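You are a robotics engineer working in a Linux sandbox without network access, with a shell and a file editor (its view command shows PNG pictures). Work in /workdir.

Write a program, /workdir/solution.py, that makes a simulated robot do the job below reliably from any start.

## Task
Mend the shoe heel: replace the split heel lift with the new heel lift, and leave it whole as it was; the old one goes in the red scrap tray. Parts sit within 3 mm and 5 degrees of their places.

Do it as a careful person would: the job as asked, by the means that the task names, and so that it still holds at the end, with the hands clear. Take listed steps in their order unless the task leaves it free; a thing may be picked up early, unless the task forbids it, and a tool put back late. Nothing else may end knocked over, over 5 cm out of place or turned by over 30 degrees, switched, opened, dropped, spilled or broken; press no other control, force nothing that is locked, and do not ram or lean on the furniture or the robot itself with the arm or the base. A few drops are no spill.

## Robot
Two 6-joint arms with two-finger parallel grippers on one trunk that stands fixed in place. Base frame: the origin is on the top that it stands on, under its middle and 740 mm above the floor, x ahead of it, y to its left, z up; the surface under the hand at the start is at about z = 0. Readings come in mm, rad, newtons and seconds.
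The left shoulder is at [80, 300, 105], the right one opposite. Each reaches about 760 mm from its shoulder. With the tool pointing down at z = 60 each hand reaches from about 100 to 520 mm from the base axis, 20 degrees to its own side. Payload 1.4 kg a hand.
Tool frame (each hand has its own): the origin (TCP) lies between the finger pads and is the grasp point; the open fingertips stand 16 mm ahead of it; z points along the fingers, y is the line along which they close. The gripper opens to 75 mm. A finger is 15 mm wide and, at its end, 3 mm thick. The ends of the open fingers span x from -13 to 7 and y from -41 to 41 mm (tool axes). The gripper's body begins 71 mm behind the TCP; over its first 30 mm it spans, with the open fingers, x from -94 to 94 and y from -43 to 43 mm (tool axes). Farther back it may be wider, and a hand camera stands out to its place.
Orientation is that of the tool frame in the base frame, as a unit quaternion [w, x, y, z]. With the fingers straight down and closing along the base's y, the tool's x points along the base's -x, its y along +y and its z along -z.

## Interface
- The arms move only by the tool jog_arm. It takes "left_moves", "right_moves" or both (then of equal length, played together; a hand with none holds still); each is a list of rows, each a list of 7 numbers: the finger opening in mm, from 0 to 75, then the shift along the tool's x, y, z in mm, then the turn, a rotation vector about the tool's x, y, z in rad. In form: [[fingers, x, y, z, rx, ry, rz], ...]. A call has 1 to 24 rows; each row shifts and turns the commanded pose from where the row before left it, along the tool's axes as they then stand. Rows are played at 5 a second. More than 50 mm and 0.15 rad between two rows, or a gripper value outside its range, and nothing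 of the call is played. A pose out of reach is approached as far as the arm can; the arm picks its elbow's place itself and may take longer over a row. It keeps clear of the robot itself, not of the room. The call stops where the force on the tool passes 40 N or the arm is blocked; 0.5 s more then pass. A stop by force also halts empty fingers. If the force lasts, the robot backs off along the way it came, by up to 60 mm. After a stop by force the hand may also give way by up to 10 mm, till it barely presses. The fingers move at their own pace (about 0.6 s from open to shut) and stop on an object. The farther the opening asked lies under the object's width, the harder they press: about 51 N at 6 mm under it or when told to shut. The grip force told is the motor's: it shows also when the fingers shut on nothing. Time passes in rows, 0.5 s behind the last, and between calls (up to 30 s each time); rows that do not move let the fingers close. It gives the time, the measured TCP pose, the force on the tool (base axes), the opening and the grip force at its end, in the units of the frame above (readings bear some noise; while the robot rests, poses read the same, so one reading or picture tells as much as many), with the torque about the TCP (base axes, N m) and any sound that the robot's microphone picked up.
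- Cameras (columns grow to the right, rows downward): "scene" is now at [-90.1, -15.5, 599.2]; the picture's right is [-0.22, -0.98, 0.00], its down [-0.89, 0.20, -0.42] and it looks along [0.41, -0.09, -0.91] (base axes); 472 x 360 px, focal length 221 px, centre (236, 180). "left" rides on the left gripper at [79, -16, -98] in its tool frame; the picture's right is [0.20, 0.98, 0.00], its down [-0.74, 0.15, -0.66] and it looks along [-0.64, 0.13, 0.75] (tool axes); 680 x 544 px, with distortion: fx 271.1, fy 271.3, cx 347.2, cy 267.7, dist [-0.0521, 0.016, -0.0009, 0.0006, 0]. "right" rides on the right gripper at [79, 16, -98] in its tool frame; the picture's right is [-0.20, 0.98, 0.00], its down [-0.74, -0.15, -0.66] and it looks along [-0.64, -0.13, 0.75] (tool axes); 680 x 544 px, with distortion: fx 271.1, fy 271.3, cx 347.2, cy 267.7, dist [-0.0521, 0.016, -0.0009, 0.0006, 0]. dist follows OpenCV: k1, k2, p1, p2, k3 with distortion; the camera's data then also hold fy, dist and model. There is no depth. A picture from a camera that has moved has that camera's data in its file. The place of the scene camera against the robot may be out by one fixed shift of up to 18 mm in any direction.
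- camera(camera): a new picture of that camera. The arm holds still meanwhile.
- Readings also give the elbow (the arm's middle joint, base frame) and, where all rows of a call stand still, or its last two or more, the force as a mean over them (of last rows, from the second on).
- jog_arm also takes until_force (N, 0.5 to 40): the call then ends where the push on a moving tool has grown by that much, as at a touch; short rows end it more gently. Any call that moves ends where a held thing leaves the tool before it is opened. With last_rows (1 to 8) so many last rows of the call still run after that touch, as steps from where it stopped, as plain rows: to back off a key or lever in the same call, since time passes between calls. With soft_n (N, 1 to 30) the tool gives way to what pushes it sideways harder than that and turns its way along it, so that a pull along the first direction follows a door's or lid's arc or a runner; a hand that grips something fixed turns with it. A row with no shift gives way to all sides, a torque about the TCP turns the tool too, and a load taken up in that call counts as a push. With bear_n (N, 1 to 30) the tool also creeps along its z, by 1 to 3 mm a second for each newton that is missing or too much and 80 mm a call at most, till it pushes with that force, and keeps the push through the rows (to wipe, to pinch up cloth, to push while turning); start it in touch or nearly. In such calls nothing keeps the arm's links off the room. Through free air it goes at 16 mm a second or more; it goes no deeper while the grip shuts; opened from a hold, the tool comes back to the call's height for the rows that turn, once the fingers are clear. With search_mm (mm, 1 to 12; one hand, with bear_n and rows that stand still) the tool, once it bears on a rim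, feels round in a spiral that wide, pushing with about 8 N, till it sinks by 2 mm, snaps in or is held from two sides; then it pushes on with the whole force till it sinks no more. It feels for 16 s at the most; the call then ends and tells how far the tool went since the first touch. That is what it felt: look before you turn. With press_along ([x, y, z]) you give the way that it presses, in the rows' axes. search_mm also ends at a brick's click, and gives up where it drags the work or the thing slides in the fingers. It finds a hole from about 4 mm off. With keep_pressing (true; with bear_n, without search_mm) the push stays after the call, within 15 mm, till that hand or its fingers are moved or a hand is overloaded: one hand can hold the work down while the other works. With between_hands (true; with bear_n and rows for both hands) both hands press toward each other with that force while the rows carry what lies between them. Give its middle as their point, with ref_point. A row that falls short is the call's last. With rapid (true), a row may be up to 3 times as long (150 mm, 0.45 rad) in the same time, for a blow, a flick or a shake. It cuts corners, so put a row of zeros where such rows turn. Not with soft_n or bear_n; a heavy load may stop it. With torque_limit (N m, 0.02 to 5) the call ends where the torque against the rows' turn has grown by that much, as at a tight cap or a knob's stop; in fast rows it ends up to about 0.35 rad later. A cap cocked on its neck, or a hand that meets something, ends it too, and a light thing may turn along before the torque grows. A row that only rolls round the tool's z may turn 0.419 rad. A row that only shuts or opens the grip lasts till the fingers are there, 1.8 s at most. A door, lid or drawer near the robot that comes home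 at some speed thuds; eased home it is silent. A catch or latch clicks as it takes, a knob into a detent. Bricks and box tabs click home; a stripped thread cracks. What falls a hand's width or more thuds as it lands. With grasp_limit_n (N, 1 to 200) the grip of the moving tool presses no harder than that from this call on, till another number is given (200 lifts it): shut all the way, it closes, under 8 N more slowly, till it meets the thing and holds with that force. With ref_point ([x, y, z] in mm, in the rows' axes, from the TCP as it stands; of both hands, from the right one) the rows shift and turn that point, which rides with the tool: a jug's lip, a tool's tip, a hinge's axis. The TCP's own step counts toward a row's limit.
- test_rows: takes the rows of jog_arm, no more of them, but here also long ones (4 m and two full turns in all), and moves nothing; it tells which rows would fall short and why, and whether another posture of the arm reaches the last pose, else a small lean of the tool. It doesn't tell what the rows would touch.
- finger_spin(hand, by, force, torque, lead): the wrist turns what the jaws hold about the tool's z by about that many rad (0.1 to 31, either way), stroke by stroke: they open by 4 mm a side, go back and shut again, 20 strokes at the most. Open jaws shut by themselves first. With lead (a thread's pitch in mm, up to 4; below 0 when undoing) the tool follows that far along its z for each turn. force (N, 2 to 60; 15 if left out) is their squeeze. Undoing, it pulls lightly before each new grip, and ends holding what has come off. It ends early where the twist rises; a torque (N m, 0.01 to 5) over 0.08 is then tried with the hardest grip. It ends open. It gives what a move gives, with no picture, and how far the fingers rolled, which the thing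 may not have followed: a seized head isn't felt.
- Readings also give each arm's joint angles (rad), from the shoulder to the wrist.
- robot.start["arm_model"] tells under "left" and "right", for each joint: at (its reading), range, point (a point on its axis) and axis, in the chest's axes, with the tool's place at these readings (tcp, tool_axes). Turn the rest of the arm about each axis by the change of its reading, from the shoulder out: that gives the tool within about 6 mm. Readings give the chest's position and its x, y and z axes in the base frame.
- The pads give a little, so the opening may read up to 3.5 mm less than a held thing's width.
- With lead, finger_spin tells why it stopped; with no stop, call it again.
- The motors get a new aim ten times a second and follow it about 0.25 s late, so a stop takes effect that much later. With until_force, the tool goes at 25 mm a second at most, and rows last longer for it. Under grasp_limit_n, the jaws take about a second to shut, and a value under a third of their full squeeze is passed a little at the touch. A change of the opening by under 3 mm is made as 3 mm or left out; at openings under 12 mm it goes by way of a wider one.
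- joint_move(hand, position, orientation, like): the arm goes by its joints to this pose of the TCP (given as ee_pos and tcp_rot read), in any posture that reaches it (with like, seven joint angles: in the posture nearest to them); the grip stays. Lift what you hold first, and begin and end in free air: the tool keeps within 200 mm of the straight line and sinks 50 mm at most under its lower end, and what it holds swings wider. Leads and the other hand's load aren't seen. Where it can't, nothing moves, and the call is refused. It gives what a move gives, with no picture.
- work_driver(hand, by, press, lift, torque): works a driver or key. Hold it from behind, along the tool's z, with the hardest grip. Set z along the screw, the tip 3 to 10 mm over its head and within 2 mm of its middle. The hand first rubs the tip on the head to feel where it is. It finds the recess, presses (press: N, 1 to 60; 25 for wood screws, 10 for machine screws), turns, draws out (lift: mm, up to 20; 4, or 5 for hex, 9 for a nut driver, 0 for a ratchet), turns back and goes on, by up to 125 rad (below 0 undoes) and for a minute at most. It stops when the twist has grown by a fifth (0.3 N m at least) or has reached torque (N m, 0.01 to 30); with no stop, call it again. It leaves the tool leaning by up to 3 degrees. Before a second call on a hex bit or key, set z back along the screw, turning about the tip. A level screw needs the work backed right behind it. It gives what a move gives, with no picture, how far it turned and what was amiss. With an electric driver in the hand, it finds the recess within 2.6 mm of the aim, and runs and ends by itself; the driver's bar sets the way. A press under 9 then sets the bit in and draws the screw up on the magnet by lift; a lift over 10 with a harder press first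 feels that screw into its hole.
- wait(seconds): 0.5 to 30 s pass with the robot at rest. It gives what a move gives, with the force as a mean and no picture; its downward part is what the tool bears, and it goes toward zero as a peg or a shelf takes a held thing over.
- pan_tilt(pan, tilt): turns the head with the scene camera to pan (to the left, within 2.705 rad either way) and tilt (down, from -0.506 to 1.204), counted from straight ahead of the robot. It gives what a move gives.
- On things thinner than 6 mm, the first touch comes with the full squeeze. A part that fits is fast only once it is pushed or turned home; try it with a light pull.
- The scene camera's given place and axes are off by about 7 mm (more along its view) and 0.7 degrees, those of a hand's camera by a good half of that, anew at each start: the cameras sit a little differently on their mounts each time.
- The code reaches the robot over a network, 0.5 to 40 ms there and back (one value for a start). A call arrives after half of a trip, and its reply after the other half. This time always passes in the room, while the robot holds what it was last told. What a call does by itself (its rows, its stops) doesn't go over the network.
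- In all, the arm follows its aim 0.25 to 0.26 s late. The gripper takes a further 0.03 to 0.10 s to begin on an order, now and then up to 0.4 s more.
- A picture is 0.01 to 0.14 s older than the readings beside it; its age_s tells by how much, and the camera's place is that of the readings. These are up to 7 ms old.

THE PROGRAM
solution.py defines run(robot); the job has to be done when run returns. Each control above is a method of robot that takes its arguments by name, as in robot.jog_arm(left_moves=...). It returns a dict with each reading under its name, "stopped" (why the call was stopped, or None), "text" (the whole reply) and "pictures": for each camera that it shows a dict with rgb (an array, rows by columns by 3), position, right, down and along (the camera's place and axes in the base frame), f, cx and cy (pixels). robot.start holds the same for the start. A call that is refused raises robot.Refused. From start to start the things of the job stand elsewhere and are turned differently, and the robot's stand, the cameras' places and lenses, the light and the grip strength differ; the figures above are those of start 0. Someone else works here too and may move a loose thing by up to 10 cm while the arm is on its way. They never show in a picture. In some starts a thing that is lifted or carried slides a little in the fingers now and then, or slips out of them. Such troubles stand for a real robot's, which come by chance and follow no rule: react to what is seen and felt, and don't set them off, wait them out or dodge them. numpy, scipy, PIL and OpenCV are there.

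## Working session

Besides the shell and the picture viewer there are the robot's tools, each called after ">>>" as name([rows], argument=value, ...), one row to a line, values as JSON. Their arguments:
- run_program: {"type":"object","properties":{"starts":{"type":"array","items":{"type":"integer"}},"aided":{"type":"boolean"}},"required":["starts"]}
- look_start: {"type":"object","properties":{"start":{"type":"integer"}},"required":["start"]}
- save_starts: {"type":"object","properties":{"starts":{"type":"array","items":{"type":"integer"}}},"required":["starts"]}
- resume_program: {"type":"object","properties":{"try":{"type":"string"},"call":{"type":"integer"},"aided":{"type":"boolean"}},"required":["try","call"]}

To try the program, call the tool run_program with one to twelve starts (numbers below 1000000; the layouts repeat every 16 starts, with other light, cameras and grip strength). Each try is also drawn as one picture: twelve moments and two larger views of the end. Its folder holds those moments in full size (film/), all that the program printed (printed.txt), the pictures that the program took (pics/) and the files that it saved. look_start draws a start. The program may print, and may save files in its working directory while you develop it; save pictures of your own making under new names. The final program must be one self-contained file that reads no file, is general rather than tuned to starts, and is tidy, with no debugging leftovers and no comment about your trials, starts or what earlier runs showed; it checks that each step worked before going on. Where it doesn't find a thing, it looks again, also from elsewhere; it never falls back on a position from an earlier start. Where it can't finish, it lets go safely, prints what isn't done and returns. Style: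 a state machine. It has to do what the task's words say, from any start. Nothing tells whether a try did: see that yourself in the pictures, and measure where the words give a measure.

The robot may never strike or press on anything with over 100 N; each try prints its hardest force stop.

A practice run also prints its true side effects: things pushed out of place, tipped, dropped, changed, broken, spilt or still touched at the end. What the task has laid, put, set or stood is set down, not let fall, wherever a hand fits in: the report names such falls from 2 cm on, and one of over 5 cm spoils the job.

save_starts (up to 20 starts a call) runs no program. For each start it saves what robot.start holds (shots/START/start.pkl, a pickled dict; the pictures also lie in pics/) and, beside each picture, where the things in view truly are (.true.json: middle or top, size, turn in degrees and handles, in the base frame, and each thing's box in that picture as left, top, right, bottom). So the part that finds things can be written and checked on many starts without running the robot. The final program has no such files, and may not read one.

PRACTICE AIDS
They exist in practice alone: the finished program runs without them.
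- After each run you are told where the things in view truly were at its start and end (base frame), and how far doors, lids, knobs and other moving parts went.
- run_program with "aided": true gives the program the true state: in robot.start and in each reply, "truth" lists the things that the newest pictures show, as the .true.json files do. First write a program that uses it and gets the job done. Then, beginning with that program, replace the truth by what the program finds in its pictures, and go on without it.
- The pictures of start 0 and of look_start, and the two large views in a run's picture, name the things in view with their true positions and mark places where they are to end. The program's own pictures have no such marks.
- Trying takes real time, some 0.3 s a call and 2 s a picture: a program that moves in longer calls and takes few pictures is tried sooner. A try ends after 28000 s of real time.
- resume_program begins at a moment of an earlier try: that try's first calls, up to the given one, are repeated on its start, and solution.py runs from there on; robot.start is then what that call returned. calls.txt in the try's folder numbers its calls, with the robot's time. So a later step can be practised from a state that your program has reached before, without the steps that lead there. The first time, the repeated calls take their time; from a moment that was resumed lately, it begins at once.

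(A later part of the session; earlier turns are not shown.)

>>> run_program(starts=[236,237,238,239,240,241,242,243,244,245,246,247])

```text
start 236: the program ran to its end; ended at 372 s after 234 calls; force stops 0; side effects: none; picture: runs/067_start236/film.png
truly, at the start (base frame, mm): new heel lift middle [248.0, 52.0, 6.0], turned 112.0 degrees; sound heel lift middle [200.0, -29.0, 120.0], turned -90.0 degrees; rubber heel tip middle [200.0, -30.0, 132.0], turned -90.0 degrees; split heel lift middle [200.0, -29.0, 108.0], turned -90.0 degrees; red scrap tray top [270.0, -400.0, 4.0], turned -90.0 degrees; leaflet middle [526.0, 205.0, 133.0], turned -95.0 degrees; narrow heel lift middle [262.0, 250.0, 22.0], turned 0.0 degrees; lift board middle [260.0, 200.0, 8.0], turned -90.0 degrees; red scrap tray middle [270.0, -400.0, 15.0], turned -90.0 degrees; mended loafer middle [528.0, -487.0, 44.0], turned -82.0 degrees; mended loafer middle [632.0, -473.0, 44.0], turned -82.0 degrees
truly, at the end (base frame, mm): new heel lift middle [201.0, -29.0, 108.0], turned -90.0 degrees; sound heel lift middle [200.0, -29.0, 120.0], turned -89.0 degrees; rubber heel tip middle [200.0, -30.0, 132.0], turned -90.0 degrees; split heel lift middle [269.0, -402.0, 10.0], turned 149.0 degrees; red scrap tray top [270.0, -400.0, 4.0], turned -90.0 degrees; red scrap tray middle [270.0, -400.0, 15.0], turned -90.0 degrees
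The heel is mended and the split lift lies in the tray.

start 237: the program ran to its end; ended at 365 s after 231 calls; force stops 0; side effects: none; picture: runs/067_start237/film.png
truly, at the start (base frame, mm): new heel lift middle [326.0, 24.0, 12.0], turned 56.0 degrees; sound heel lift middle [250.0, 71.0, 120.0], turned -90.0 degrees; rubber heel tip middle [250.0, 70.0, 132.0], turned -90.0 degrees; split heel lift middle [250.0, 71.0, 108.0], turned -90.0 degrees; red scrap tray top [320.0, -300.0, 4.0], turned -90.0 degrees; narrow heel lift middle [312.0, 350.0, 22.0], turned 0.0 degrees; red scrap tray middle [320.0, -300.0, 15.0], turned -90.0 degrees; lift board middle [310.0, 300.0, 8.0], turned -90.0 degrees; leaflet middle [543.0, 341.0, 133.0], turned -88.0 degrees; mended loafer middle [578.0, -387.0, 44.0], turned -82.0 degrees; mended loafer middle [682.0, -373.0, 44.0], turned -82.0 degrees
truly, at the end (base frame, mm): new heel lift middle [249.0, 71.0, 108.0], turned -90.0 degrees; sound heel lift middle [250.0, 70.0, 120.0], turned -90.0 degrees; rubber heel tip middle [250.0, 70.0, 132.0], turned -90.0 degrees; split heel lift middle [319.0, -306.0, 10.0], turned -179.0 degrees; red scrap tray top [320.0, -300.0, 4.0], turned -90.0 degrees; narrow heel lift middle [312.0, 350.0, 22.0], turned 0.0 degrees; lift board middle [310.0, 300.0, 8.0], turned -90.0 degrees
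The heel is mended and the split lift lies in the tray.

start 238: the program ran to its end; ended at 324 s after 220 calls; force stops 0; side effects: none; picture: runs/067_start238/film.png
truly, at the start (base frame, mm): new heel lift middle [339.0, 242.0, 6.0], turned 54.0 degrees; sound heel lift middle [250.0, 171.0, 120.0], turned -90.0 degrees; rubber heel tip middle [250.0, 170.0, 132.0], turned -90.0 degrees; split heel lift middle [250.0, 171.0, 108.0], turned -90.0 degrees; red scrap tray top [320.0, -200.0, 4.0], turned -90.0 degrees; red scrap tray middle [320.0, -200.0, 15.0], turned -90.0 degrees; lift board middle [310.0, 400.0, 8.0], turned -90.0 degrees; mended loafer middle [578.0, -287.0, 44.0], turned -82.0 degrees; narrow heel lift middle [312.0, 450.0, 22.0], turned 0.0 degrees; leaflet middle [622.0, 354.0, 133.0], turned -100.0 degrees; mended loafer middle [682.0, -273.0, 44.0], turned -82.0 degrees
truly, at the end (base frame, mm): new heel lift middle [250.0, 171.0, 108.0], turned -90.0 degrees; sound heel lift middle [251.0, 171.0, 120.0], turned -90.0 degrees; rubber heel tip middle [250.0, 170.0, 132.0], turned -90.0 degrees; split heel lift middle [328.0, -202.0, 10.0], turned -160.0 degrees; red scrap tray top [320.0, -200.0, 4.0], turned -90.0 degrees; narrow heel lift middle [312.0, 450.0, 22.0], turned 0.0 degrees; lift board middle [310.0, 400.0, 8.0], turned -90.0 degrees
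The heel is mended and the split lift lies in the tray.

start 239: the program ran to its end; ended at 340 s after 217 calls; force stops 0; side effects: none; picture: runs/067_start239/film.png
truly, at the start (base frame, mm): new heel lift middle [286.0, 200.0, 6.0], turned -168.0 degrees; sound heel lift middle [250.0, 71.0, 120.0], turned -90.0 degrees; rubber heel tip middle [250.0, 70.0, 132.0], turned -90.0 degrees; split heel lift middle [250.0, 71.0, 108.0], turned -90.0 degrees; red scrap tray top [320.0, -300.0, 4.0], turned -90.0 degrees; red scrap tray middle [320.0, -300.0, 15.0], turned -90.0 degrees; leaflet middle [554.0, 362.0, 133.0], turned -73.0 degrees; lift board middle [289.0, 351.0, 8.0], turned -58.0 degrees; narrow heel lift middle [264.0, 394.0, 22.0], turned 32.0 degrees; mended loafer middle [578.0, -387.0, 44.0], turned -82.0 degrees; mended loafer middle [682.0, -373.0, 44.0], turned -82.0 degrees
truly, at the end (base frame, mm): new heel lift middle [251.0, 71.0, 108.0], turned -90.0 degrees; sound heel lift middle [250.0, 71.0, 120.0], turned -90.0 degrees; rubber heel tip middle [250.0, 70.0, 132.0], turned -89.0 degrees; split heel lift middle [318.0, -302.0, 10.0], turned 177.0 degrees; red scrap tray top [320.0, -300.0, 4.0], turned -90.0 degrees; narrow heel lift middle [264.0, 394.0, 22.0], turned 32.0 degrees; lift board middle [289.0, 351.0, 8.0], turned -58.0 degrees
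The heel is mended and the split lift lies in the tray.

start 240: the program ran to its end; ended at 320 s after 211 calls; force stops 0; side effects: none; picture: runs/067_start240/film.png
truly, at the start (base frame, mm): new heel lift middle [407.0, 247.0, 6.0], turned 49.0 degrees; sound heel lift middle [250.0, 71.0, 120.0], turned -90.0 degrees; rubber heel tip middle [250.0, 70.0, 132.0], turned -90.0 degrees; split heel lift middle [250.0, 71.0, 108.0], turned -90.0 degrees; red scrap tray top [320.0, -300.0, 4.0], turned -90.0 degrees; red scrap tray middle [320.0, -300.0, 15.0], turned -90.0 degrees; narrow heel lift middle [312.0, 350.0, 22.0], turned 0.0 degrees; lift board middle [310.0, 300.0, 8.0], turned -90.0 degrees; leaflet middle [608.0, 265.0, 133.0], turned -88.0 degrees; mended loafer middle [578.0, -387.0, 44.0], turned -82.0 degrees; mended loafer middle [682.0, -373.0, 44.0], turned -82.0 degrees
truly, at the end (base frame, mm): new heel lift middle [250.0, 71.0, 108.0], turned -90.0 degrees; sound heel lift middle [250.0, 70.0, 120.0], turned -91.0 degrees; rubber heel tip middle [250.0, 70.0, 132.0], turned -90.0 degrees; split heel lift middle [317.0, -307.0, 10.0], turned 178.0 degrees; red scrap tray top [320.0, -300.0, 4.0], turned -90.0 degrees; narrow heel lift middle [312.0, 350.0, 22.0], turned 0.0 degrees
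put_on: the new heel lift missed the pins
The heel is mended and the split lift lies in the tray.

start 241: the program ran to its end; ended at 348 s after 228 calls; force stops 0; side effects: none; picture: runs/067_start241/film.png
truly, at the start (base frame, mm): new heel lift middle [216.0, 308.0, 6.0], turned 168.0 degrees; sound heel lift middle [250.0, 171.0, 120.0], turned -90.0 degrees; rubber heel tip middle [250.0, 170.0, 132.0], turned -90.0 degrees; split heel lift middle [250.0, 171.0, 108.0], turned -90.0 degrees; red scrap tray top [320.0, -200.0, 4.0], turned -90.0 degrees; red scrap tray middle [320.0, -200.0, 15.0], turned -90.0 degrees; mended loafer middle [578.0, -287.0, 44.0], turned -82.0 degrees; lift board middle [310.0, 400.0, 8.0], turned -90.0 degrees; narrow heel lift middle [312.0, 450.0, 22.0], turned 0.0 degrees; leaflet middle [520.0, 474.0, 133.0], turned -100.0 degrees; mended loafer middle [682.0, -273.0, 44.0], turned -82.0 degrees
truly, at the end (base frame, mm): new heel lift middle [250.0, 171.0, 108.0], turned -91.0 degrees; sound heel lift middle [250.0, 170.0, 120.0], turned -89.0 degrees; rubber heel tip middle [250.0, 170.0, 132.0], turned -90.0 degrees; split heel lift middle [336.0, -199.0, 10.0], turned -160.0 degrees; red scrap tray top [320.0, -200.0, 4.0], turned -90.0 degrees; narrow heel lift middle [312.0, 450.0, 22.0], turned 0.0 degrees; lift board middle [310.0, 400.0, 8.0], turned -90.0 degrees
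pick_up: the sound heel lift is not where it was
The heel is mended and the split lift lies in the tray.

start 242: the program ran to its end; ended at 479 s after 322 calls; force stops 0; side effects: none; picture: runs/067_start242/film.png
truly, at the start (base frame, mm): new heel lift middle [195.0, 198.0, 6.0], turned 155.0 degrees; sound heel lift middle [250.0, 71.0, 120.0], turned -90.0 degrees; rubber heel tip middle [250.0, 70.0, 132.0], turned -90.0 degrees; split heel lift middle [250.0, 71.0, 108.0], turned -90.0 degrees; red scrap tray top [320.0, -300.0, 4.0], turned -90.0 degrees; red scrap tray middle [320.0, -300.0, 15.0], turned -90.0 degrees; narrow heel lift middle [312.0, 350.0, 22.0], turned 0.0 degrees; lift board middle [310.0, 300.0, 8.0], turned -90.0 degrees; leaflet middle [607.0, 388.0, 133.0], turned -104.0 degrees; mended loafer middle [578.0, -387.0, 44.0], turned -82.0 degrees; mended loafer middle [682.0, -373.0, 44.0], turned -82.0 degrees
truly, at the end (base frame, mm): new heel lift middle [249.0, 71.0, 108.0], turned -90.0 degrees; sound heel lift middle [250.0, 70.0, 120.0], turned -90.0 degrees; rubber heel tip middle [250.0, 70.0, 132.0], turned -90.0 degrees; split heel lift middle [318.0, -305.0, 10.0], turned 178.0 degrees; red scrap tray top [320.0, -300.0, 4.0], turned -90.0 degrees; narrow heel lift middle [312.0, 350.0, 22.0], turned 0.0 degrees
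park: the rubber heel tip slipped out of the fingers
park: the sound heel lift slipped out of the fingers
park: the rubber heel tip slipped out of the fingers
park: the rubber heel tip slipped out of the fingers
The heel is mended and the split lift lies in the tray.

start 243: the program ran to its end; ended at 371 s after 241 calls; force stops 0; side effects: none; picture: runs/067_start243/film.png
truly, at the start (base frame, mm): new heel lift middle [187.0, 155.0, 6.0], turned -6.0 degrees; sound heel lift middle [250.0, 71.0, 120.0], turned -90.0 degrees; rubber heel tip middle [250.0, 70.0, 132.0], turned -90.0 degrees; split heel lift middle [250.0, 71.0, 108.0], turned -90.0 degrees; red scrap tray top [320.0, -300.0, 4.0], turned -90.0 degrees; red scrap tray middle [320.0, -300.0, 15.0], turned -90.0 degrees; narrow heel lift middle [312.0, 350.0, 22.0], turned 0.0 degrees; lift board middle [310.0, 300.0, 8.0], turned -90.0 degrees; leaflet middle [588.0, 236.0, 133.0], turned -81.0 degrees; mended loafer middle [578.0, -387.0, 44.0], turned -82.0 degrees; mended loafer middle [682.0, -373.0, 44.0], turned -82.0 degrees
truly, at the end (base frame, mm): new heel lift middle [250.0, 71.0, 108.0], turned -91.0 degrees; sound heel lift middle [250.0, 70.0, 120.0], turned -91.0 degrees; rubber heel tip middle [250.0, 70.0, 132.0], turned -89.0 degrees; split heel lift middle [318.0, -306.0, 10.0], turned 177.0 degrees; red scrap tray top [320.0, -300.0, 4.0], turned -90.0 degrees; narrow heel lift middle [312.0, 350.0, 22.0], turned 0.0 degrees
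put_on: the new heel lift missed the pins
The heel is mended and the split lift lies in the tray.

start 244: the program ran to its end; ended at 297 s after 203 calls; force stops 0; side effects: none; picture: runs/067_start244/film.png
truly, at the start (base frame, mm): new heel lift middle [184.0, 164.0, 6.0], turned -144.0 degrees; sound heel lift middle [250.0, 71.0, 120.0], turned -90.0 degrees; rubber heel tip middle [250.0, 70.0, 132.0], turned -90.0 degrees; split heel lift middle [250.0, 71.0, 108.0], turned -90.0 degrees; red scrap tray top [320.0, -300.0, 4.0], turned -90.0 degrees; red scrap tray middle [320.0, -300.0, 15.0], turned -90.0 degrees; narrow heel lift middle [312.0, 350.0, 22.0], turned 0.0 degrees; lift board middle [310.0, 300.0, 8.0], turned -90.0 degrees; leaflet middle [585.0, 238.0, 133.0], turned -94.0 degrees; mended loafer middle [578.0, -387.0, 44.0], turned -82.0 degrees; mended loafer middle [682.0, -373.0, 44.0], turned -82.0 degrees
truly, at the end (base frame, mm): new heel lift middle [250.0, 71.0, 108.0], turned -90.0 degrees; sound heel lift middle [250.0, 70.0, 120.0], turned -90.0 degrees; rubber heel tip middle [250.0, 70.0, 132.0], turned -90.0 degrees; split heel lift middle [320.0, -302.0, 10.0], turned 179.0 degrees; red scrap tray top [320.0, -300.0, 4.0], turned -90.0 degrees; narrow heel lift middle [312.0, 350.0, 22.0], turned 0.0 degrees; lift board middle [310.0, 300.0, 8.0], turned -90.0 degrees
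The heel is mended and the split lift lies in the tray.

start 245: the program ran to its end; ended at 311 s after 206 calls; force stops 0; side effects: none; picture: runs/067_start245/film.png
truly, at the start (base frame, mm): new heel lift middle [246.0, 182.0, 16.0], turned 16.0 degrees; sound heel lift middle [150.0, 21.0, 120.0], turned -90.0 degrees; rubber heel tip middle [150.0, 20.0, 132.0], turned -90.0 degrees; split heel lift middle [150.0, 21.0, 108.0], turned -90.0 degrees; red scrap tray top [220.0, -350.0, 4.0], turned -90.0 degrees; narrow heel lift middle [196.0, 294.0, 22.0], turned 6.0 degrees; lift board middle [199.0, 245.0, 8.0], turned -84.0 degrees; leaflet middle [475.0, 347.0, 133.0], turned -96.0 degrees; mended loafer middle [478.0, -437.0, 44.0], turned -82.0 degrees; red scrap tray middle [220.0, -350.0, 15.0], turned -90.0 degrees; mended loafer middle [582.0, -423.0, 44.0], turned -82.0 degrees
truly, at the end (base frame, mm): new heel lift middle [150.0, 21.0, 108.0], turned -90.0 degrees; sound heel lift middle [150.0, 21.0, 120.0], turned -90.0 degrees; rubber heel tip middle [150.0, 20.0, 132.0], turned -89.0 degrees; split heel lift middle [218.0, -354.0, 10.0], turned -157.0 degrees; red scrap tray top [220.0, -350.0, 4.0], turned -90.0 degrees; red scrap tray middle [220.0, -350.0, 15.0], turned -90.0 degrees; narrow heel lift middle [196.0, 295.0, 22.0], turned 6.0 degrees; lift board middle [199.0, 245.0, 8.0], turned -84.0 degrees
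The heel is mended and the split lift lies in the tray.

start 246: the program ran to its end; ended at 344 s after 224 calls; force stops 0; side effects: none; picture: runs/067_start246/film.png
truly, at the start (base frame, mm): new heel lift middle [371.0, 175.0, 10.0], turned 174.0 degrees; sound heel lift middle [200.0, 21.0, 120.0], turned -90.0 degrees; rubber heel tip middle [200.0, 20.0, 132.0], turned -90.0 degrees; split heel lift middle [200.0, 21.0, 108.0], turned -90.0 degrees; red scrap tray top [270.0, -350.0, 4.0], turned -90.0 degrees; red scrap tray middle [270.0, -350.0, 15.0], turned -90.0 degrees; narrow heel lift middle [252.0, 200.0, 22.0], turned 36.0 degrees; leaflet middle [569.0, 178.0, 133.0], turned -82.0 degrees; lift board middle [281.0, 159.0, 8.0], turned -54.0 degrees; mended loafer middle [528.0, -437.0, 44.0], turned -82.0 degrees; mended loafer middle [632.0, -423.0, 44.0], turned -82.0 degrees
truly, at the end (base frame, mm): new heel lift middle [201.0, 21.0, 108.0], turned -90.0 degrees; sound heel lift middle [201.0, 21.0, 120.0], turned -90.0 degrees; rubber heel tip middle [200.0, 20.0, 132.0], turned -90.0 degrees; split heel lift middle [266.0, -353.0, 10.0], turned 165.0 degrees; red scrap tray top [270.0, -350.0, 4.0], turned -90.0 degrees; red scrap tray middle [270.0, -350.0, 15.0], turned -90.0 degrees
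The heel is mended and the split lift lies in the tray.

start 247: the program ran to its end; ended at 295 s after 199 calls; force stops 0; side effects: none; picture: runs/067_start247/film.png
truly, at the start (base frame, mm): new heel lift middle [261.0, 258.0, 6.0], turned -68.0 degrees; sound heel lift middle [200.0, 71.0, 120.0], turned -90.0 degrees; rubber heel tip middle [200.0, 70.0, 132.0], turned -90.0 degrees; split heel lift middle [200.0, 71.0, 108.0], turned -90.0 degrees; red scrap tray top [270.0, -300.0, 4.0], turned -90.0 degrees; leaflet middle [541.0, 242.0, 133.0], turned -87.0 degrees; red scrap tray middle [270.0, -300.0, 15.0], turned -90.0 degrees; mended loafer middle [528.0, -387.0, 44.0], turned -82.0 degrees; narrow heel lift middle [239.0, 384.0, 22.0], turned -33.0 degrees; lift board middle [211.0, 343.0, 8.0], turned -123.0 degrees; mended loafer middle [632.0, -373.0, 44.0], turned -82.0 degrees
truly, at the end (base frame, mm): new heel lift middle [200.0, 71.0, 108.0], turned -90.0 degrees; sound heel lift middle [200.0, 70.0, 120.0], turned -91.0 degrees; rubber heel tip middle [200.0, 70.0, 132.0], turned -90.0 degrees; split heel lift middle [271.0, -302.0, 10.0], turned 177.0 degrees; red scrap tray top [270.0, -300.0, 4.0], turned -90.0 degrees; narrow heel lift middle [239.0, 384.0, 22.0], turned -33.0 degrees; lift board middle [211.0, 343.0, 8.0], turned -123.0 degrees; red scrap tray middle [270.0, -300.0, 15.0], turned -90.0 degrees
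The heel is mended and the split lift lies in the tray.
```

View /workdir/runs/067_start242/film.png

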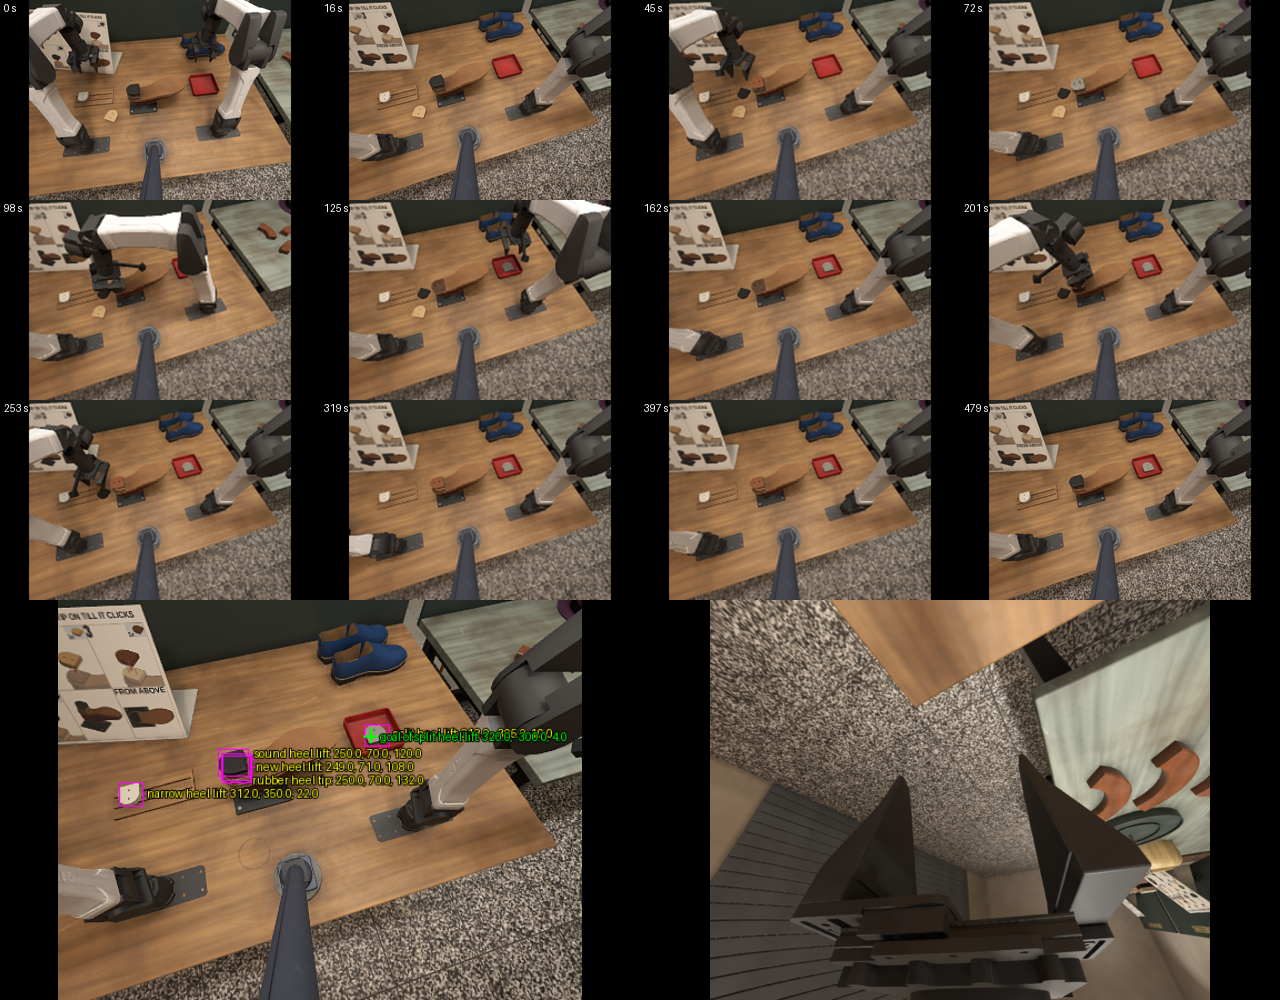

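```bash
cd /workdir && cmp solution.py tmp/solution_066.py && cat > tmp/t.py <<'E'
exec(open('tmp/lib.py').read())
import glob
for d in sorted(glob.glob('runs/06[37]_*'))+sorted(glob.glob('runs/052_*')):
    calls=[l.split() for l in open(d+'/calls.txt')]
    t=[float(c[1]) for c in calls]
    long=[(int(c[0]),round(b-a,1)) for c,a,b,p,n in zip(calls[1:],t,t[1:],calls,calls[2:]) if c[-1]=='jog_arm' and p[-1]=='camera' and n[-1]=='joint_move' and b-a>2.5]
    print(d[5:],long)
E
python3 - < tmp/t.py; head -c 1500 runs/067_start242/printed.txt; ls runs/067_start242
```

```text
063_start224 []
063_start225 [(11, 2.9)]
063_start226 []
063_start227 [(11, 2.8)]
063_start228 [(11, 2.8)]
063_start229 [(11, 2.7), (178, 16.8)]
063_start230 [(11, 2.8)]
063_start231 [(11, 2.8)]
063_start232 [(11, 2.9), (176, 14.3)]
063_start233 []
063_start234 [(11, 2.8), (198, 16.8)]
063_start235 []
067_start236 []
067_start237 [(11, 2.8)]
067_start238 [(11, 2.8)]
067_start239 [(11, 2.7)]
067_start240 [(11, 2.6), (119, 16.8)]
067_start241 [(202, 8.3)]
067_start242 [(25, 2.9), (176, 3.1)]
067_start243 [(11, 2.8), (143, 17.0)]
067_start244 [(11, 2.7)]
067_start245 []
067_start246 [(11, 2.7)]
067_start247 []
052_start208 []
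052_start209 [(11, 3.1)]
052_start210 []
052_start211 [(202, 16.9)]
052_start212 [(11, 2.9)]
052_start213 [(11, 3.1)]
052_start214 [(11, 2.9)]
052_start215 [(11, 3.1)]
052_start216 []
052_start217 []
052_start218 []
052_start219 [(167, 16.9)]
park: the rubber heel tip slipped out of the fingers
park: the sound heel lift slipped out of the fingers
park: the rubber heel tip slipped out of the fingers
park: the rubber heel tip slipped out of the fingers
The heel is mended and the split lift lies in the tray.
calls.txt
film
film.png
pics
printed.txt
solution.py
```

>>> run_program(starts=[248,249,250,251,252,253,254,255,256,257,258,264])

```text
start 248: the program ran to its end; ended at 354 s after 222 calls; force stops 0; side effects: none; picture: runs/068_start248/film.png
truly, at the start (base frame, mm): new heel lift middle [171.0, 220.0, 12.0], turned 117.0 degrees; sound heel lift middle [250.0, 171.0, 120.0], turned -90.0 degrees; rubber heel tip middle [250.0, 170.0, 132.0], turned -90.0 degrees; split heel lift middle [250.0, 171.0, 108.0], turned -90.0 degrees; red scrap tray top [320.0, -200.0, 4.0], turned -90.0 degrees; leaflet middle [551.0, 323.0, 133.0], turned -109.0 degrees; red scrap tray middle [320.0, -200.0, 15.0], turned -90.0 degrees; lift board middle [310.0, 400.0, 8.0], turned -90.0 degrees; mended loafer middle [578.0, -287.0, 44.0], turned -82.0 degrees; narrow heel lift middle [312.0, 450.0, 22.0], turned 0.0 degrees; mended loafer middle [682.0, -273.0, 44.0], turned -82.0 degrees
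truly, at the end (base frame, mm): new heel lift middle [249.0, 171.0, 108.0], turned -90.0 degrees; sound heel lift middle [250.0, 170.0, 120.0], turned -90.0 degrees; rubber heel tip middle [250.0, 170.0, 132.0], turned -91.0 degrees; split heel lift middle [326.0, -200.0, 10.0], turned -163.0 degrees; red scrap tray top [320.0, -200.0, 4.0], turned -90.0 degrees; narrow heel lift middle [312.0, 450.0, 22.0], turned 0.0 degrees; lift board middle [310.0, 400.0, 8.0], turned -90.0 degrees
The heel is mended and the split lift lies in the tray.

start 249: the program ran to its end; ended at 303 s after 205 calls; force stops 0; side effects: none; picture: runs/068_start249/film.png
truly, at the start (base frame, mm): new heel lift middle [215.0, 220.0, 6.0], turned -91.0 degrees; sound heel lift middle [250.0, 21.0, 120.0], turned -90.0 degrees; rubber heel tip middle [250.0, 20.0, 132.0], turned -90.0 degrees; split heel lift middle [250.0, 21.0, 108.0], turned -90.0 degrees; red scrap tray top [320.0, -350.0, 4.0], turned -90.0 degrees; narrow heel lift middle [312.0, 300.0, 22.0], turned 0.0 degrees; lift board middle [310.0, 250.0, 8.0], turned -90.0 degrees; red scrap tray middle [320.0, -350.0, 15.0], turned -90.0 degrees; leaflet middle [635.0, 338.0, 133.0], turned -87.0 degrees; mended loafer middle [578.0, -437.0, 44.0], turned -82.0 degrees; mended loafer middle [682.0, -423.0, 44.0], turned -82.0 degrees
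truly, at the end (base frame, mm): new heel lift middle [250.0, 21.0, 108.0], turned -89.0 degrees; sound heel lift middle [249.0, 20.0, 120.0], turned -90.0 degrees; rubber heel tip middle [250.0, 20.0, 132.0], turned -90.0 degrees; split heel lift middle [321.0, -362.0, 10.0], turned 165.0 degrees; red scrap tray top [320.0, -350.0, 4.0], turned -90.0 degrees; red scrap tray middle [320.0, -350.0, 15.0], turned -90.0 degrees
pick_up: the new heel lift is not where it was
The heel is mended and the split lift lies in the tray.

start 250: the program ran to its end; ended at 356 s after 241 calls; force stops 0; side effects: none; picture: runs/068_start250/film.png
truly, at the start (base frame, mm): new heel lift middle [403.0, 280.0, 6.0], turned -179.0 degrees; sound heel lift middle [250.0, 71.0, 120.0], turned -90.0 degrees; rubber heel tip middle [250.0, 70.0, 132.0], turned -90.0 degrees; split heel lift middle [250.0, 71.0, 108.0], turned -90.0 degrees; red scrap tray top [320.0, -300.0, 4.0], turned -90.0 degrees; red scrap tray middle [320.0, -300.0, 15.0], turned -90.0 degrees; narrow heel lift middle [312.0, 350.0, 22.0], turned 0.0 degrees; lift board middle [310.0, 300.0, 8.0], turned -90.0 degrees; leaflet middle [568.0, 348.0, 133.0], turned -96.0 degrees; mended loafer middle [578.0, -387.0, 44.0], turned -82.0 degrees; mended loafer middle [682.0, -373.0, 44.0], turned -82.0 degrees
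truly, at the end (base frame, mm): new heel lift middle [251.0, 71.0, 108.0], turned -90.0 degrees; sound heel lift middle [250.0, 71.0, 120.0], turned -90.0 degrees; rubber heel tip middle [250.0, 70.0, 132.0], turned -90.0 degrees; split heel lift middle [315.0, -303.0, 10.0], turned 180.0 degrees; red scrap tray top [320.0, -300.0, 4.0], turned -90.0 degrees; narrow heel lift middle [312.0, 350.0, 22.0], turned 0.0 degrees
pick_up: the new heel lift is not where it was
The heel is mended and the split lift lies in the tray.

start 251: the program ran to its end; ended at 279 s after 192 calls; force stops 0; side effects: none; picture: runs/068_start251/film.png
truly, at the start (base frame, mm): new heel lift middle [343.0, 168.0, 11.0], turned -6.0 degrees; sound heel lift middle [250.0, 71.0, 120.0], turned -90.0 degrees; rubber heel tip middle [250.0, 70.0, 132.0], turned -90.0 degrees; split heel lift middle [250.0, 71.0, 108.0], turned -90.0 degrees; red scrap tray top [320.0, -300.0, 4.0], turned -90.0 degrees; red scrap tray middle [320.0, -300.0, 15.0], turned -90.0 degrees; narrow heel lift middle [307.0, 344.0, 22.0], turned -6.0 degrees; lift board middle [300.0, 294.0, 8.0], turned -96.0 degrees; leaflet middle [550.0, 328.0, 133.0], turned -86.0 degrees; mended loafer middle [578.0, -387.0, 44.0], turned -82.0 degrees; mended loafer middle [682.0, -373.0, 44.0], turned -82.0 degrees
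truly, at the end (base frame, mm): new heel lift middle [250.0, 71.0, 108.0], turned -90.0 degrees; sound heel lift middle [250.0, 70.0, 120.0], turned -90.0 degrees; rubber heel tip middle [250.0, 70.0, 132.0], turned -90.0 degrees; split heel lift middle [319.0, -303.0, 10.0], turned 177.0 degrees; red scrap tray top [320.0, -300.0, 4.0], turned -90.0 degrees; narrow heel lift middle [307.0, 344.0, 22.0], turned -6.0 degrees; lift board middle [300.0, 294.0, 8.0], turned -96.0 degrees
The heel is mended and the split lift lies in the tray.

start 252: the program ran to its end; ended at 379 s after 240 calls; force stops 0; side effects: none; picture: runs/068_start252/film.png
truly, at the start (base frame, mm): new heel lift middle [248.0, 52.0, 6.0], turned 112.0 degrees; sound heel lift middle [200.0, -29.0, 120.0], turned -90.0 degrees; rubber heel tip middle [200.0, -30.0, 132.0], turned -90.0 degrees; split heel lift middle [200.0, -29.0, 108.0], turned -90.0 degrees; red scrap tray top [270.0, -400.0, 4.0], turned -90.0 degrees; leaflet middle [526.0, 205.0, 133.0], turned -95.0 degrees; narrow heel lift middle [262.0, 250.0, 22.0], turned 0.0 degrees; lift board middle [260.0, 200.0, 8.0], turned -90.0 degrees; red scrap tray middle [270.0, -400.0, 15.0], turned -90.0 degrees; mended loafer middle [528.0, -487.0, 44.0], turned -82.0 degrees; mended loafer middle [632.0, -473.0, 44.0], turned -82.0 degrees
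truly, at the end (base frame, mm): new heel lift middle [200.0, -29.0, 108.0], turned -90.0 degrees; sound heel lift middle [200.0, -30.0, 120.0], turned -90.0 degrees; rubber heel tip middle [200.0, -30.0, 132.0], turned -89.0 degrees; split heel lift middle [269.0, -403.0, 10.0], turned 150.0 degrees; red scrap tray top [270.0, -400.0, 4.0], turned -90.0 degrees; red scrap tray middle [270.0, -400.0, 15.0], turned -90.0 degrees
The heel is mended and the split lift lies in the tray.

start 253: the program ran to its end; ended at 358 s after 231 calls; force stops 0; side effects: none; picture: runs/068_start253/film.png
truly, at the start (base frame, mm): new heel lift middle [326.0, 24.0, 12.0], turned 56.0 degrees; sound heel lift middle [250.0, 71.0, 120.0], turned -90.0 degrees; rubber heel tip middle [250.0, 70.0, 132.0], turned -90.0 degrees; split heel lift middle [250.0, 71.0, 108.0], turned -90.0 degrees; red scrap tray top [320.0, -300.0, 4.0], turned -90.0 degrees; narrow heel lift middle [312.0, 350.0, 22.0], turned 0.0 degrees; red scrap tray middle [320.0, -300.0, 15.0], turned -90.0 degrees; lift board middle [310.0, 300.0, 8.0], turned -90.0 degrees; leaflet middle [543.0, 341.0, 133.0], turned -88.0 degrees; mended loafer middle [578.0, -387.0, 44.0], turned -82.0 degrees; mended loafer middle [682.0, -373.0, 44.0], turned -82.0 degrees
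truly, at the end (base frame, mm): new heel lift middle [250.0, 71.0, 108.0], turned -90.0 degrees; sound heel lift middle [249.0, 70.0, 120.0], turned -90.0 degrees; rubber heel tip middle [250.0, 70.0, 132.0], turned -89.0 degrees; split heel lift middle [322.0, -307.0, 10.0], turned 179.0 degrees; red scrap tray top [320.0, -300.0, 4.0], turned -90.0 degrees; narrow heel lift middle [311.0, 350.0, 22.0], turned 0.0 degrees; lift board middle [309.0, 299.0, 8.0], turned -91.0 degrees
park: the rubber heel tip slipped out of the fingers
put_on: the rubber heel tip slipped out of the fingers
The heel is mended and the split lift lies in the tray.

start 254: the program crashed; ended at 109 s after 64 calls; force stops 0; side effects: none; picture: runs/068_start254/film.png
truly, at the start (base frame, mm): new heel lift middle [339.0, 242.0, 6.0], turned 54.0 degrees; sound heel lift middle [250.0, 171.0, 120.0], turned -90.0 degrees; rubber heel tip middle [250.0, 170.0, 132.0], turned -90.0 degrees; split heel lift middle [250.0, 171.0, 108.0], turned -90.0 degrees; red scrap tray top [320.0, -200.0, 4.0], turned -90.0 degrees; red scrap tray middle [320.0, -200.0, 15.0], turned -90.0 degrees; lift board middle [310.0, 400.0, 8.0], turned -90.0 degrees; mended loafer middle [578.0, -287.0, 44.0], turned -82.0 degrees; narrow heel lift middle [312.0, 450.0, 22.0], turned 0.0 degrees; leaflet middle [622.0, 354.0, 133.0], turned -100.0 degrees; mended loafer middle [682.0, -273.0, 44.0], turned -82.0 degrees
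truly, at the end (base frame, mm): new heel lift middle [339.0, 242.0, 6.0], turned 54.0 degrees; sound heel lift middle [81.0, 584.0, 6.0], turned 83.0 degrees; rubber heel tip middle [176.0, 555.0, 6.0], turned 64.0 degrees; split heel lift middle [251.0, 171.0, 108.0], turned -90.0 degrees; lift board middle [310.0, 400.0, 8.0], turned -90.0 degrees; narrow heel lift middle [312.0, 450.0, 22.0], turned 0.0 degrees; red scrap tray middle [320.0, -200.0, 15.0], turned -90.0 degrees; leaflet middle [622.0, 354.0, 133.0], turned -100.0 degrees
Traceback (most recent call last):
  File "solution.py", line 1810, in run
    Job(robot).run()
    ~~~~~~~~~~~~~~^^
  File "solution.py", line 1284, in run
    state = state()
  File "solution.py", line 1443, in take_off
    hand.glide(raised(goal(least=0.75, whole=True, search=True), 22))
    ~~~~~~~~~~^^^^^^^^^^^^^^^^^^^^^^^^^^^^^^^^^^^^^^^^^^^^^^^^^^^^^^^
  File "solution.py", line 919, in glide
    self.follow(self.line(self.joints, goal, stride), stride + 20, free)
    ~~~~~~~~~~~^^^^^^^^^^^^^^^^^^^^^^^^^^^^^^^^^^^^^^^^^^^^^^^^^^^^^^^^^
  File "solution.py", line 893, in follow
    self.command(np.clip(aims, *(self.chain.stops + [[0.005], [-0.005]])), stride)
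    ~~~~~~~~~~~~^^^^^^^^^^^^^^^^^^^^^^^^^^^^^^^^^^^^^^^^^^^^^^^^^^^^^^^^^^^^^^^^^^
  File "solution.py", line 871, in command
    ends = [self.chain.pose(start + share * (posture - start)) for share in np.linspace(0, 1, 9)]
                                             ~~~~~~~~^~~~~~~
TypeError: unsupported operand type(s) for -: 'float' and 'NoneType'

start 255: the program ran to its end; ended at 384 s after 253 calls; force stops 0; side effects: none; picture: runs/068_start255/film.png
truly, at the start (base frame, mm): new heel lift middle [286.0, 200.0, 6.0], turned -168.0 degrees; sound heel lift middle [250.0, 71.0, 120.0], turned -90.0 degrees; rubber heel tip middle [250.0, 70.0, 132.0], turned -90.0 degrees; split heel lift middle [250.0, 71.0, 108.0], turned -90.0 degrees; red scrap tray top [320.0, -300.0, 4.0], turned -90.0 degrees; red scrap tray middle [320.0, -300.0, 15.0], turned -90.0 degrees; leaflet middle [554.0, 362.0, 133.0], turned -73.0 degrees; lift board middle [289.0, 351.0, 8.0], turned -58.0 degrees; narrow heel lift middle [264.0, 394.0, 22.0], turned 32.0 degrees; mended loafer middle [578.0, -387.0, 44.0], turned -82.0 degrees; mended loafer middle [682.0, -373.0, 44.0], turned -82.0 degrees
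truly, at the end (base frame, mm): new heel lift middle [250.0, 71.0, 108.0], turned -89.0 degrees; sound heel lift middle [250.0, 70.0, 120.0], turned -90.0 degrees; rubber heel tip middle [250.0, 70.0, 132.0], turned -89.0 degrees; split heel lift middle [317.0, -304.0, 10.0], turned 177.0 degrees; red scrap tray top [320.0, -300.0, 4.0], turned -90.0 degrees; narrow heel lift middle [264.0, 394.0, 22.0], turned 32.0 degrees; lift board middle [289.0, 351.0, 8.0], turned -58.0 degrees
put_on: the sound heel lift slipped out of the fingers
The heel is mended and the split lift lies in the tray.

start 256: the program ran to its end; ended at 289 s after 193 calls; force stops 0; side effects: none; picture: runs/068_start256/film.png
truly, at the start (base frame, mm): new heel lift middle [407.0, 247.0, 6.0], turned 49.0 degrees; sound heel lift middle [250.0, 71.0, 120.0], turned -90.0 degrees; rubber heel tip middle [250.0, 70.0, 132.0], turned -90.0 degrees; split heel lift middle [250.0, 71.0, 108.0], turned -90.0 degrees; red scrap tray top [320.0, -300.0, 4.0], turned -90.0 degrees; narrow heel lift middle [312.0, 350.0, 22.0], turned 0.0 degrees; red scrap tray middle [320.0, -300.0, 15.0], turned -90.0 degrees; lift board middle [310.0, 300.0, 8.0], turned -90.0 degrees; leaflet middle [608.0, 265.0, 133.0], turned -88.0 degrees; mended loafer middle [578.0, -387.0, 44.0], turned -82.0 degrees; mended loafer middle [682.0, -373.0, 44.0], turned -82.0 degrees
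truly, at the end (base frame, mm): new heel lift middle [250.0, 71.0, 108.0], turned -90.0 degrees; sound heel lift middle [250.0, 70.0, 120.0], turned -90.0 degrees; rubber heel tip middle [250.0, 70.0, 132.0], turned -90.0 degrees; split heel lift middle [317.0, -306.0, 10.0], turned 178.0 degrees; red scrap tray top [320.0, -300.0, 4.0], turned -90.0 degrees; narrow heel lift middle [312.0, 350.0, 22.0], turned 0.0 degrees
The heel is mended and the split lift lies in the tray.

start 257: the program ran to its end; ended at 325 s after 217 calls; force stops 0; side effects: none; picture: runs/068_start257/film.png
truly, at the start (base frame, mm): new heel lift middle [216.0, 308.0, 6.0], turned 168.0 degrees; sound heel lift middle [250.0, 171.0, 120.0], turned -90.0 degrees; rubber heel tip middle [250.0, 170.0, 132.0], turned -90.0 degrees; split heel lift middle [250.0, 171.0, 108.0], turned -90.0 degrees; red scrap tray top [320.0, -200.0, 4.0], turned -90.0 degrees; red scrap tray middle [320.0, -200.0, 15.0], turned -90.0 degrees; mended loafer middle [578.0, -287.0, 44.0], turned -82.0 degrees; lift board middle [310.0, 400.0, 8.0], turned -90.0 degrees; narrow heel lift middle [312.0, 450.0, 22.0], turned 0.0 degrees; leaflet middle [518.0, 474.0, 133.0], turned -98.0 degrees; mended loafer middle [682.0, -273.0, 44.0], turned -82.0 degrees
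truly, at the end (base frame, mm): new heel lift middle [250.0, 171.0, 108.0], turned -91.0 degrees; sound heel lift middle [250.0, 170.0, 120.0], turned -90.0 degrees; rubber heel tip middle [250.0, 170.0, 132.0], turned -90.0 degrees; split heel lift middle [332.0, -197.0, 10.0], turned -160.0 degrees; red scrap tray top [320.0, -200.0, 4.0], turned -90.0 degrees; narrow heel lift middle [312.0, 450.0, 22.0], turned 0.0 degrees; lift board middle [310.0, 400.0, 8.0], turned -90.0 degrees
The heel is mended and the split lift lies in the tray.

start 258: the program ran to its end; ended at 358 s after 237 calls; force stops 0; side effects: none; picture: runs/068_start258/film.png
truly, at the start (base frame, mm): new heel lift middle [195.0, 198.0, 6.0], turned 155.0 degrees; sound heel lift middle [250.0, 71.0, 120.0], turned -90.0 degrees; rubber heel tip middle [250.0, 70.0, 132.0], turned -90.0 degrees; split heel lift middle [250.0, 71.0, 108.0], turned -90.0 degrees; red scrap tray top [320.0, -300.0, 4.0], turned -90.0 degrees; red scrap tray middle [320.0, -300.0, 15.0], turned -90.0 degrees; narrow heel lift middle [312.0, 350.0, 22.0], turned 0.0 degrees; lift board middle [310.0, 300.0, 8.0], turned -90.0 degrees; leaflet middle [607.0, 388.0, 133.0], turned -104.0 degrees; mended loafer middle [578.0, -387.0, 44.0], turned -82.0 degrees; mended loafer middle [682.0, -373.0, 44.0], turned -82.0 degrees
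truly, at the end (base frame, mm): new heel lift middle [250.0, 71.0, 108.0], turned -90.0 degrees; sound heel lift middle [250.0, 70.0, 120.0], turned -90.0 degrees; rubber heel tip middle [250.0, 70.0, 132.0], turned -90.0 degrees; split heel lift middle [318.0, -301.0, 10.0], turned 179.0 degrees; red scrap tray top [320.0, -300.0, 4.0], turned -90.0 degrees; narrow heel lift middle [311.0, 350.0, 22.0], turned 0.0 degrees
put_on: the rubber heel tip slipped out of the fingers
The heel is mended and the split lift lies in the tray.

start 264: the program ran to its end; ended at 363 s after 234 calls; force stops 0; side effects: none; picture: runs/068_start264/film.png
truly, at the start (base frame, mm): new heel lift middle [171.0, 220.0, 12.0], turned 117.0 degrees; sound heel lift middle [250.0, 171.0, 120.0], turned -90.0 degrees; rubber heel tip middle [250.0, 170.0, 132.0], turned -90.0 degrees; split heel lift middle [250.0, 171.0, 108.0], turned -90.0 degrees; red scrap tray top [320.0, -200.0, 4.0], turned -90.0 degrees; leaflet middle [551.0, 323.0, 133.0], turned -109.0 degrees; red scrap tray middle [320.0, -200.0, 15.0], turned -90.0 degrees; lift board middle [310.0, 400.0, 8.0], turned -90.0 degrees; mended loafer middle [578.0, -287.0, 44.0], turned -82.0 degrees; narrow heel lift middle [312.0, 450.0, 22.0], turned 0.0 degrees; mended loafer middle [682.0, -273.0, 44.0], turned -82.0 degrees
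truly, at the end (base frame, mm): new heel lift middle [250.0, 171.0, 108.0], turned -90.0 degrees; sound heel lift middle [250.0, 170.0, 120.0], turned -90.0 degrees; rubber heel tip middle [250.0, 170.0, 132.0], turned -90.0 degrees; split heel lift middle [326.0, -203.0, 10.0], turned -162.0 degrees; red scrap tray top [320.0, -200.0, 4.0], turned -90.0 degrees; narrow heel lift middle [312.0, 450.0, 22.0], turned 0.0 degrees; lift board middle [310.0, 400.0, 8.0], turned -90.0 degrees
The heel is mended and the split lift lies in the tray.
```

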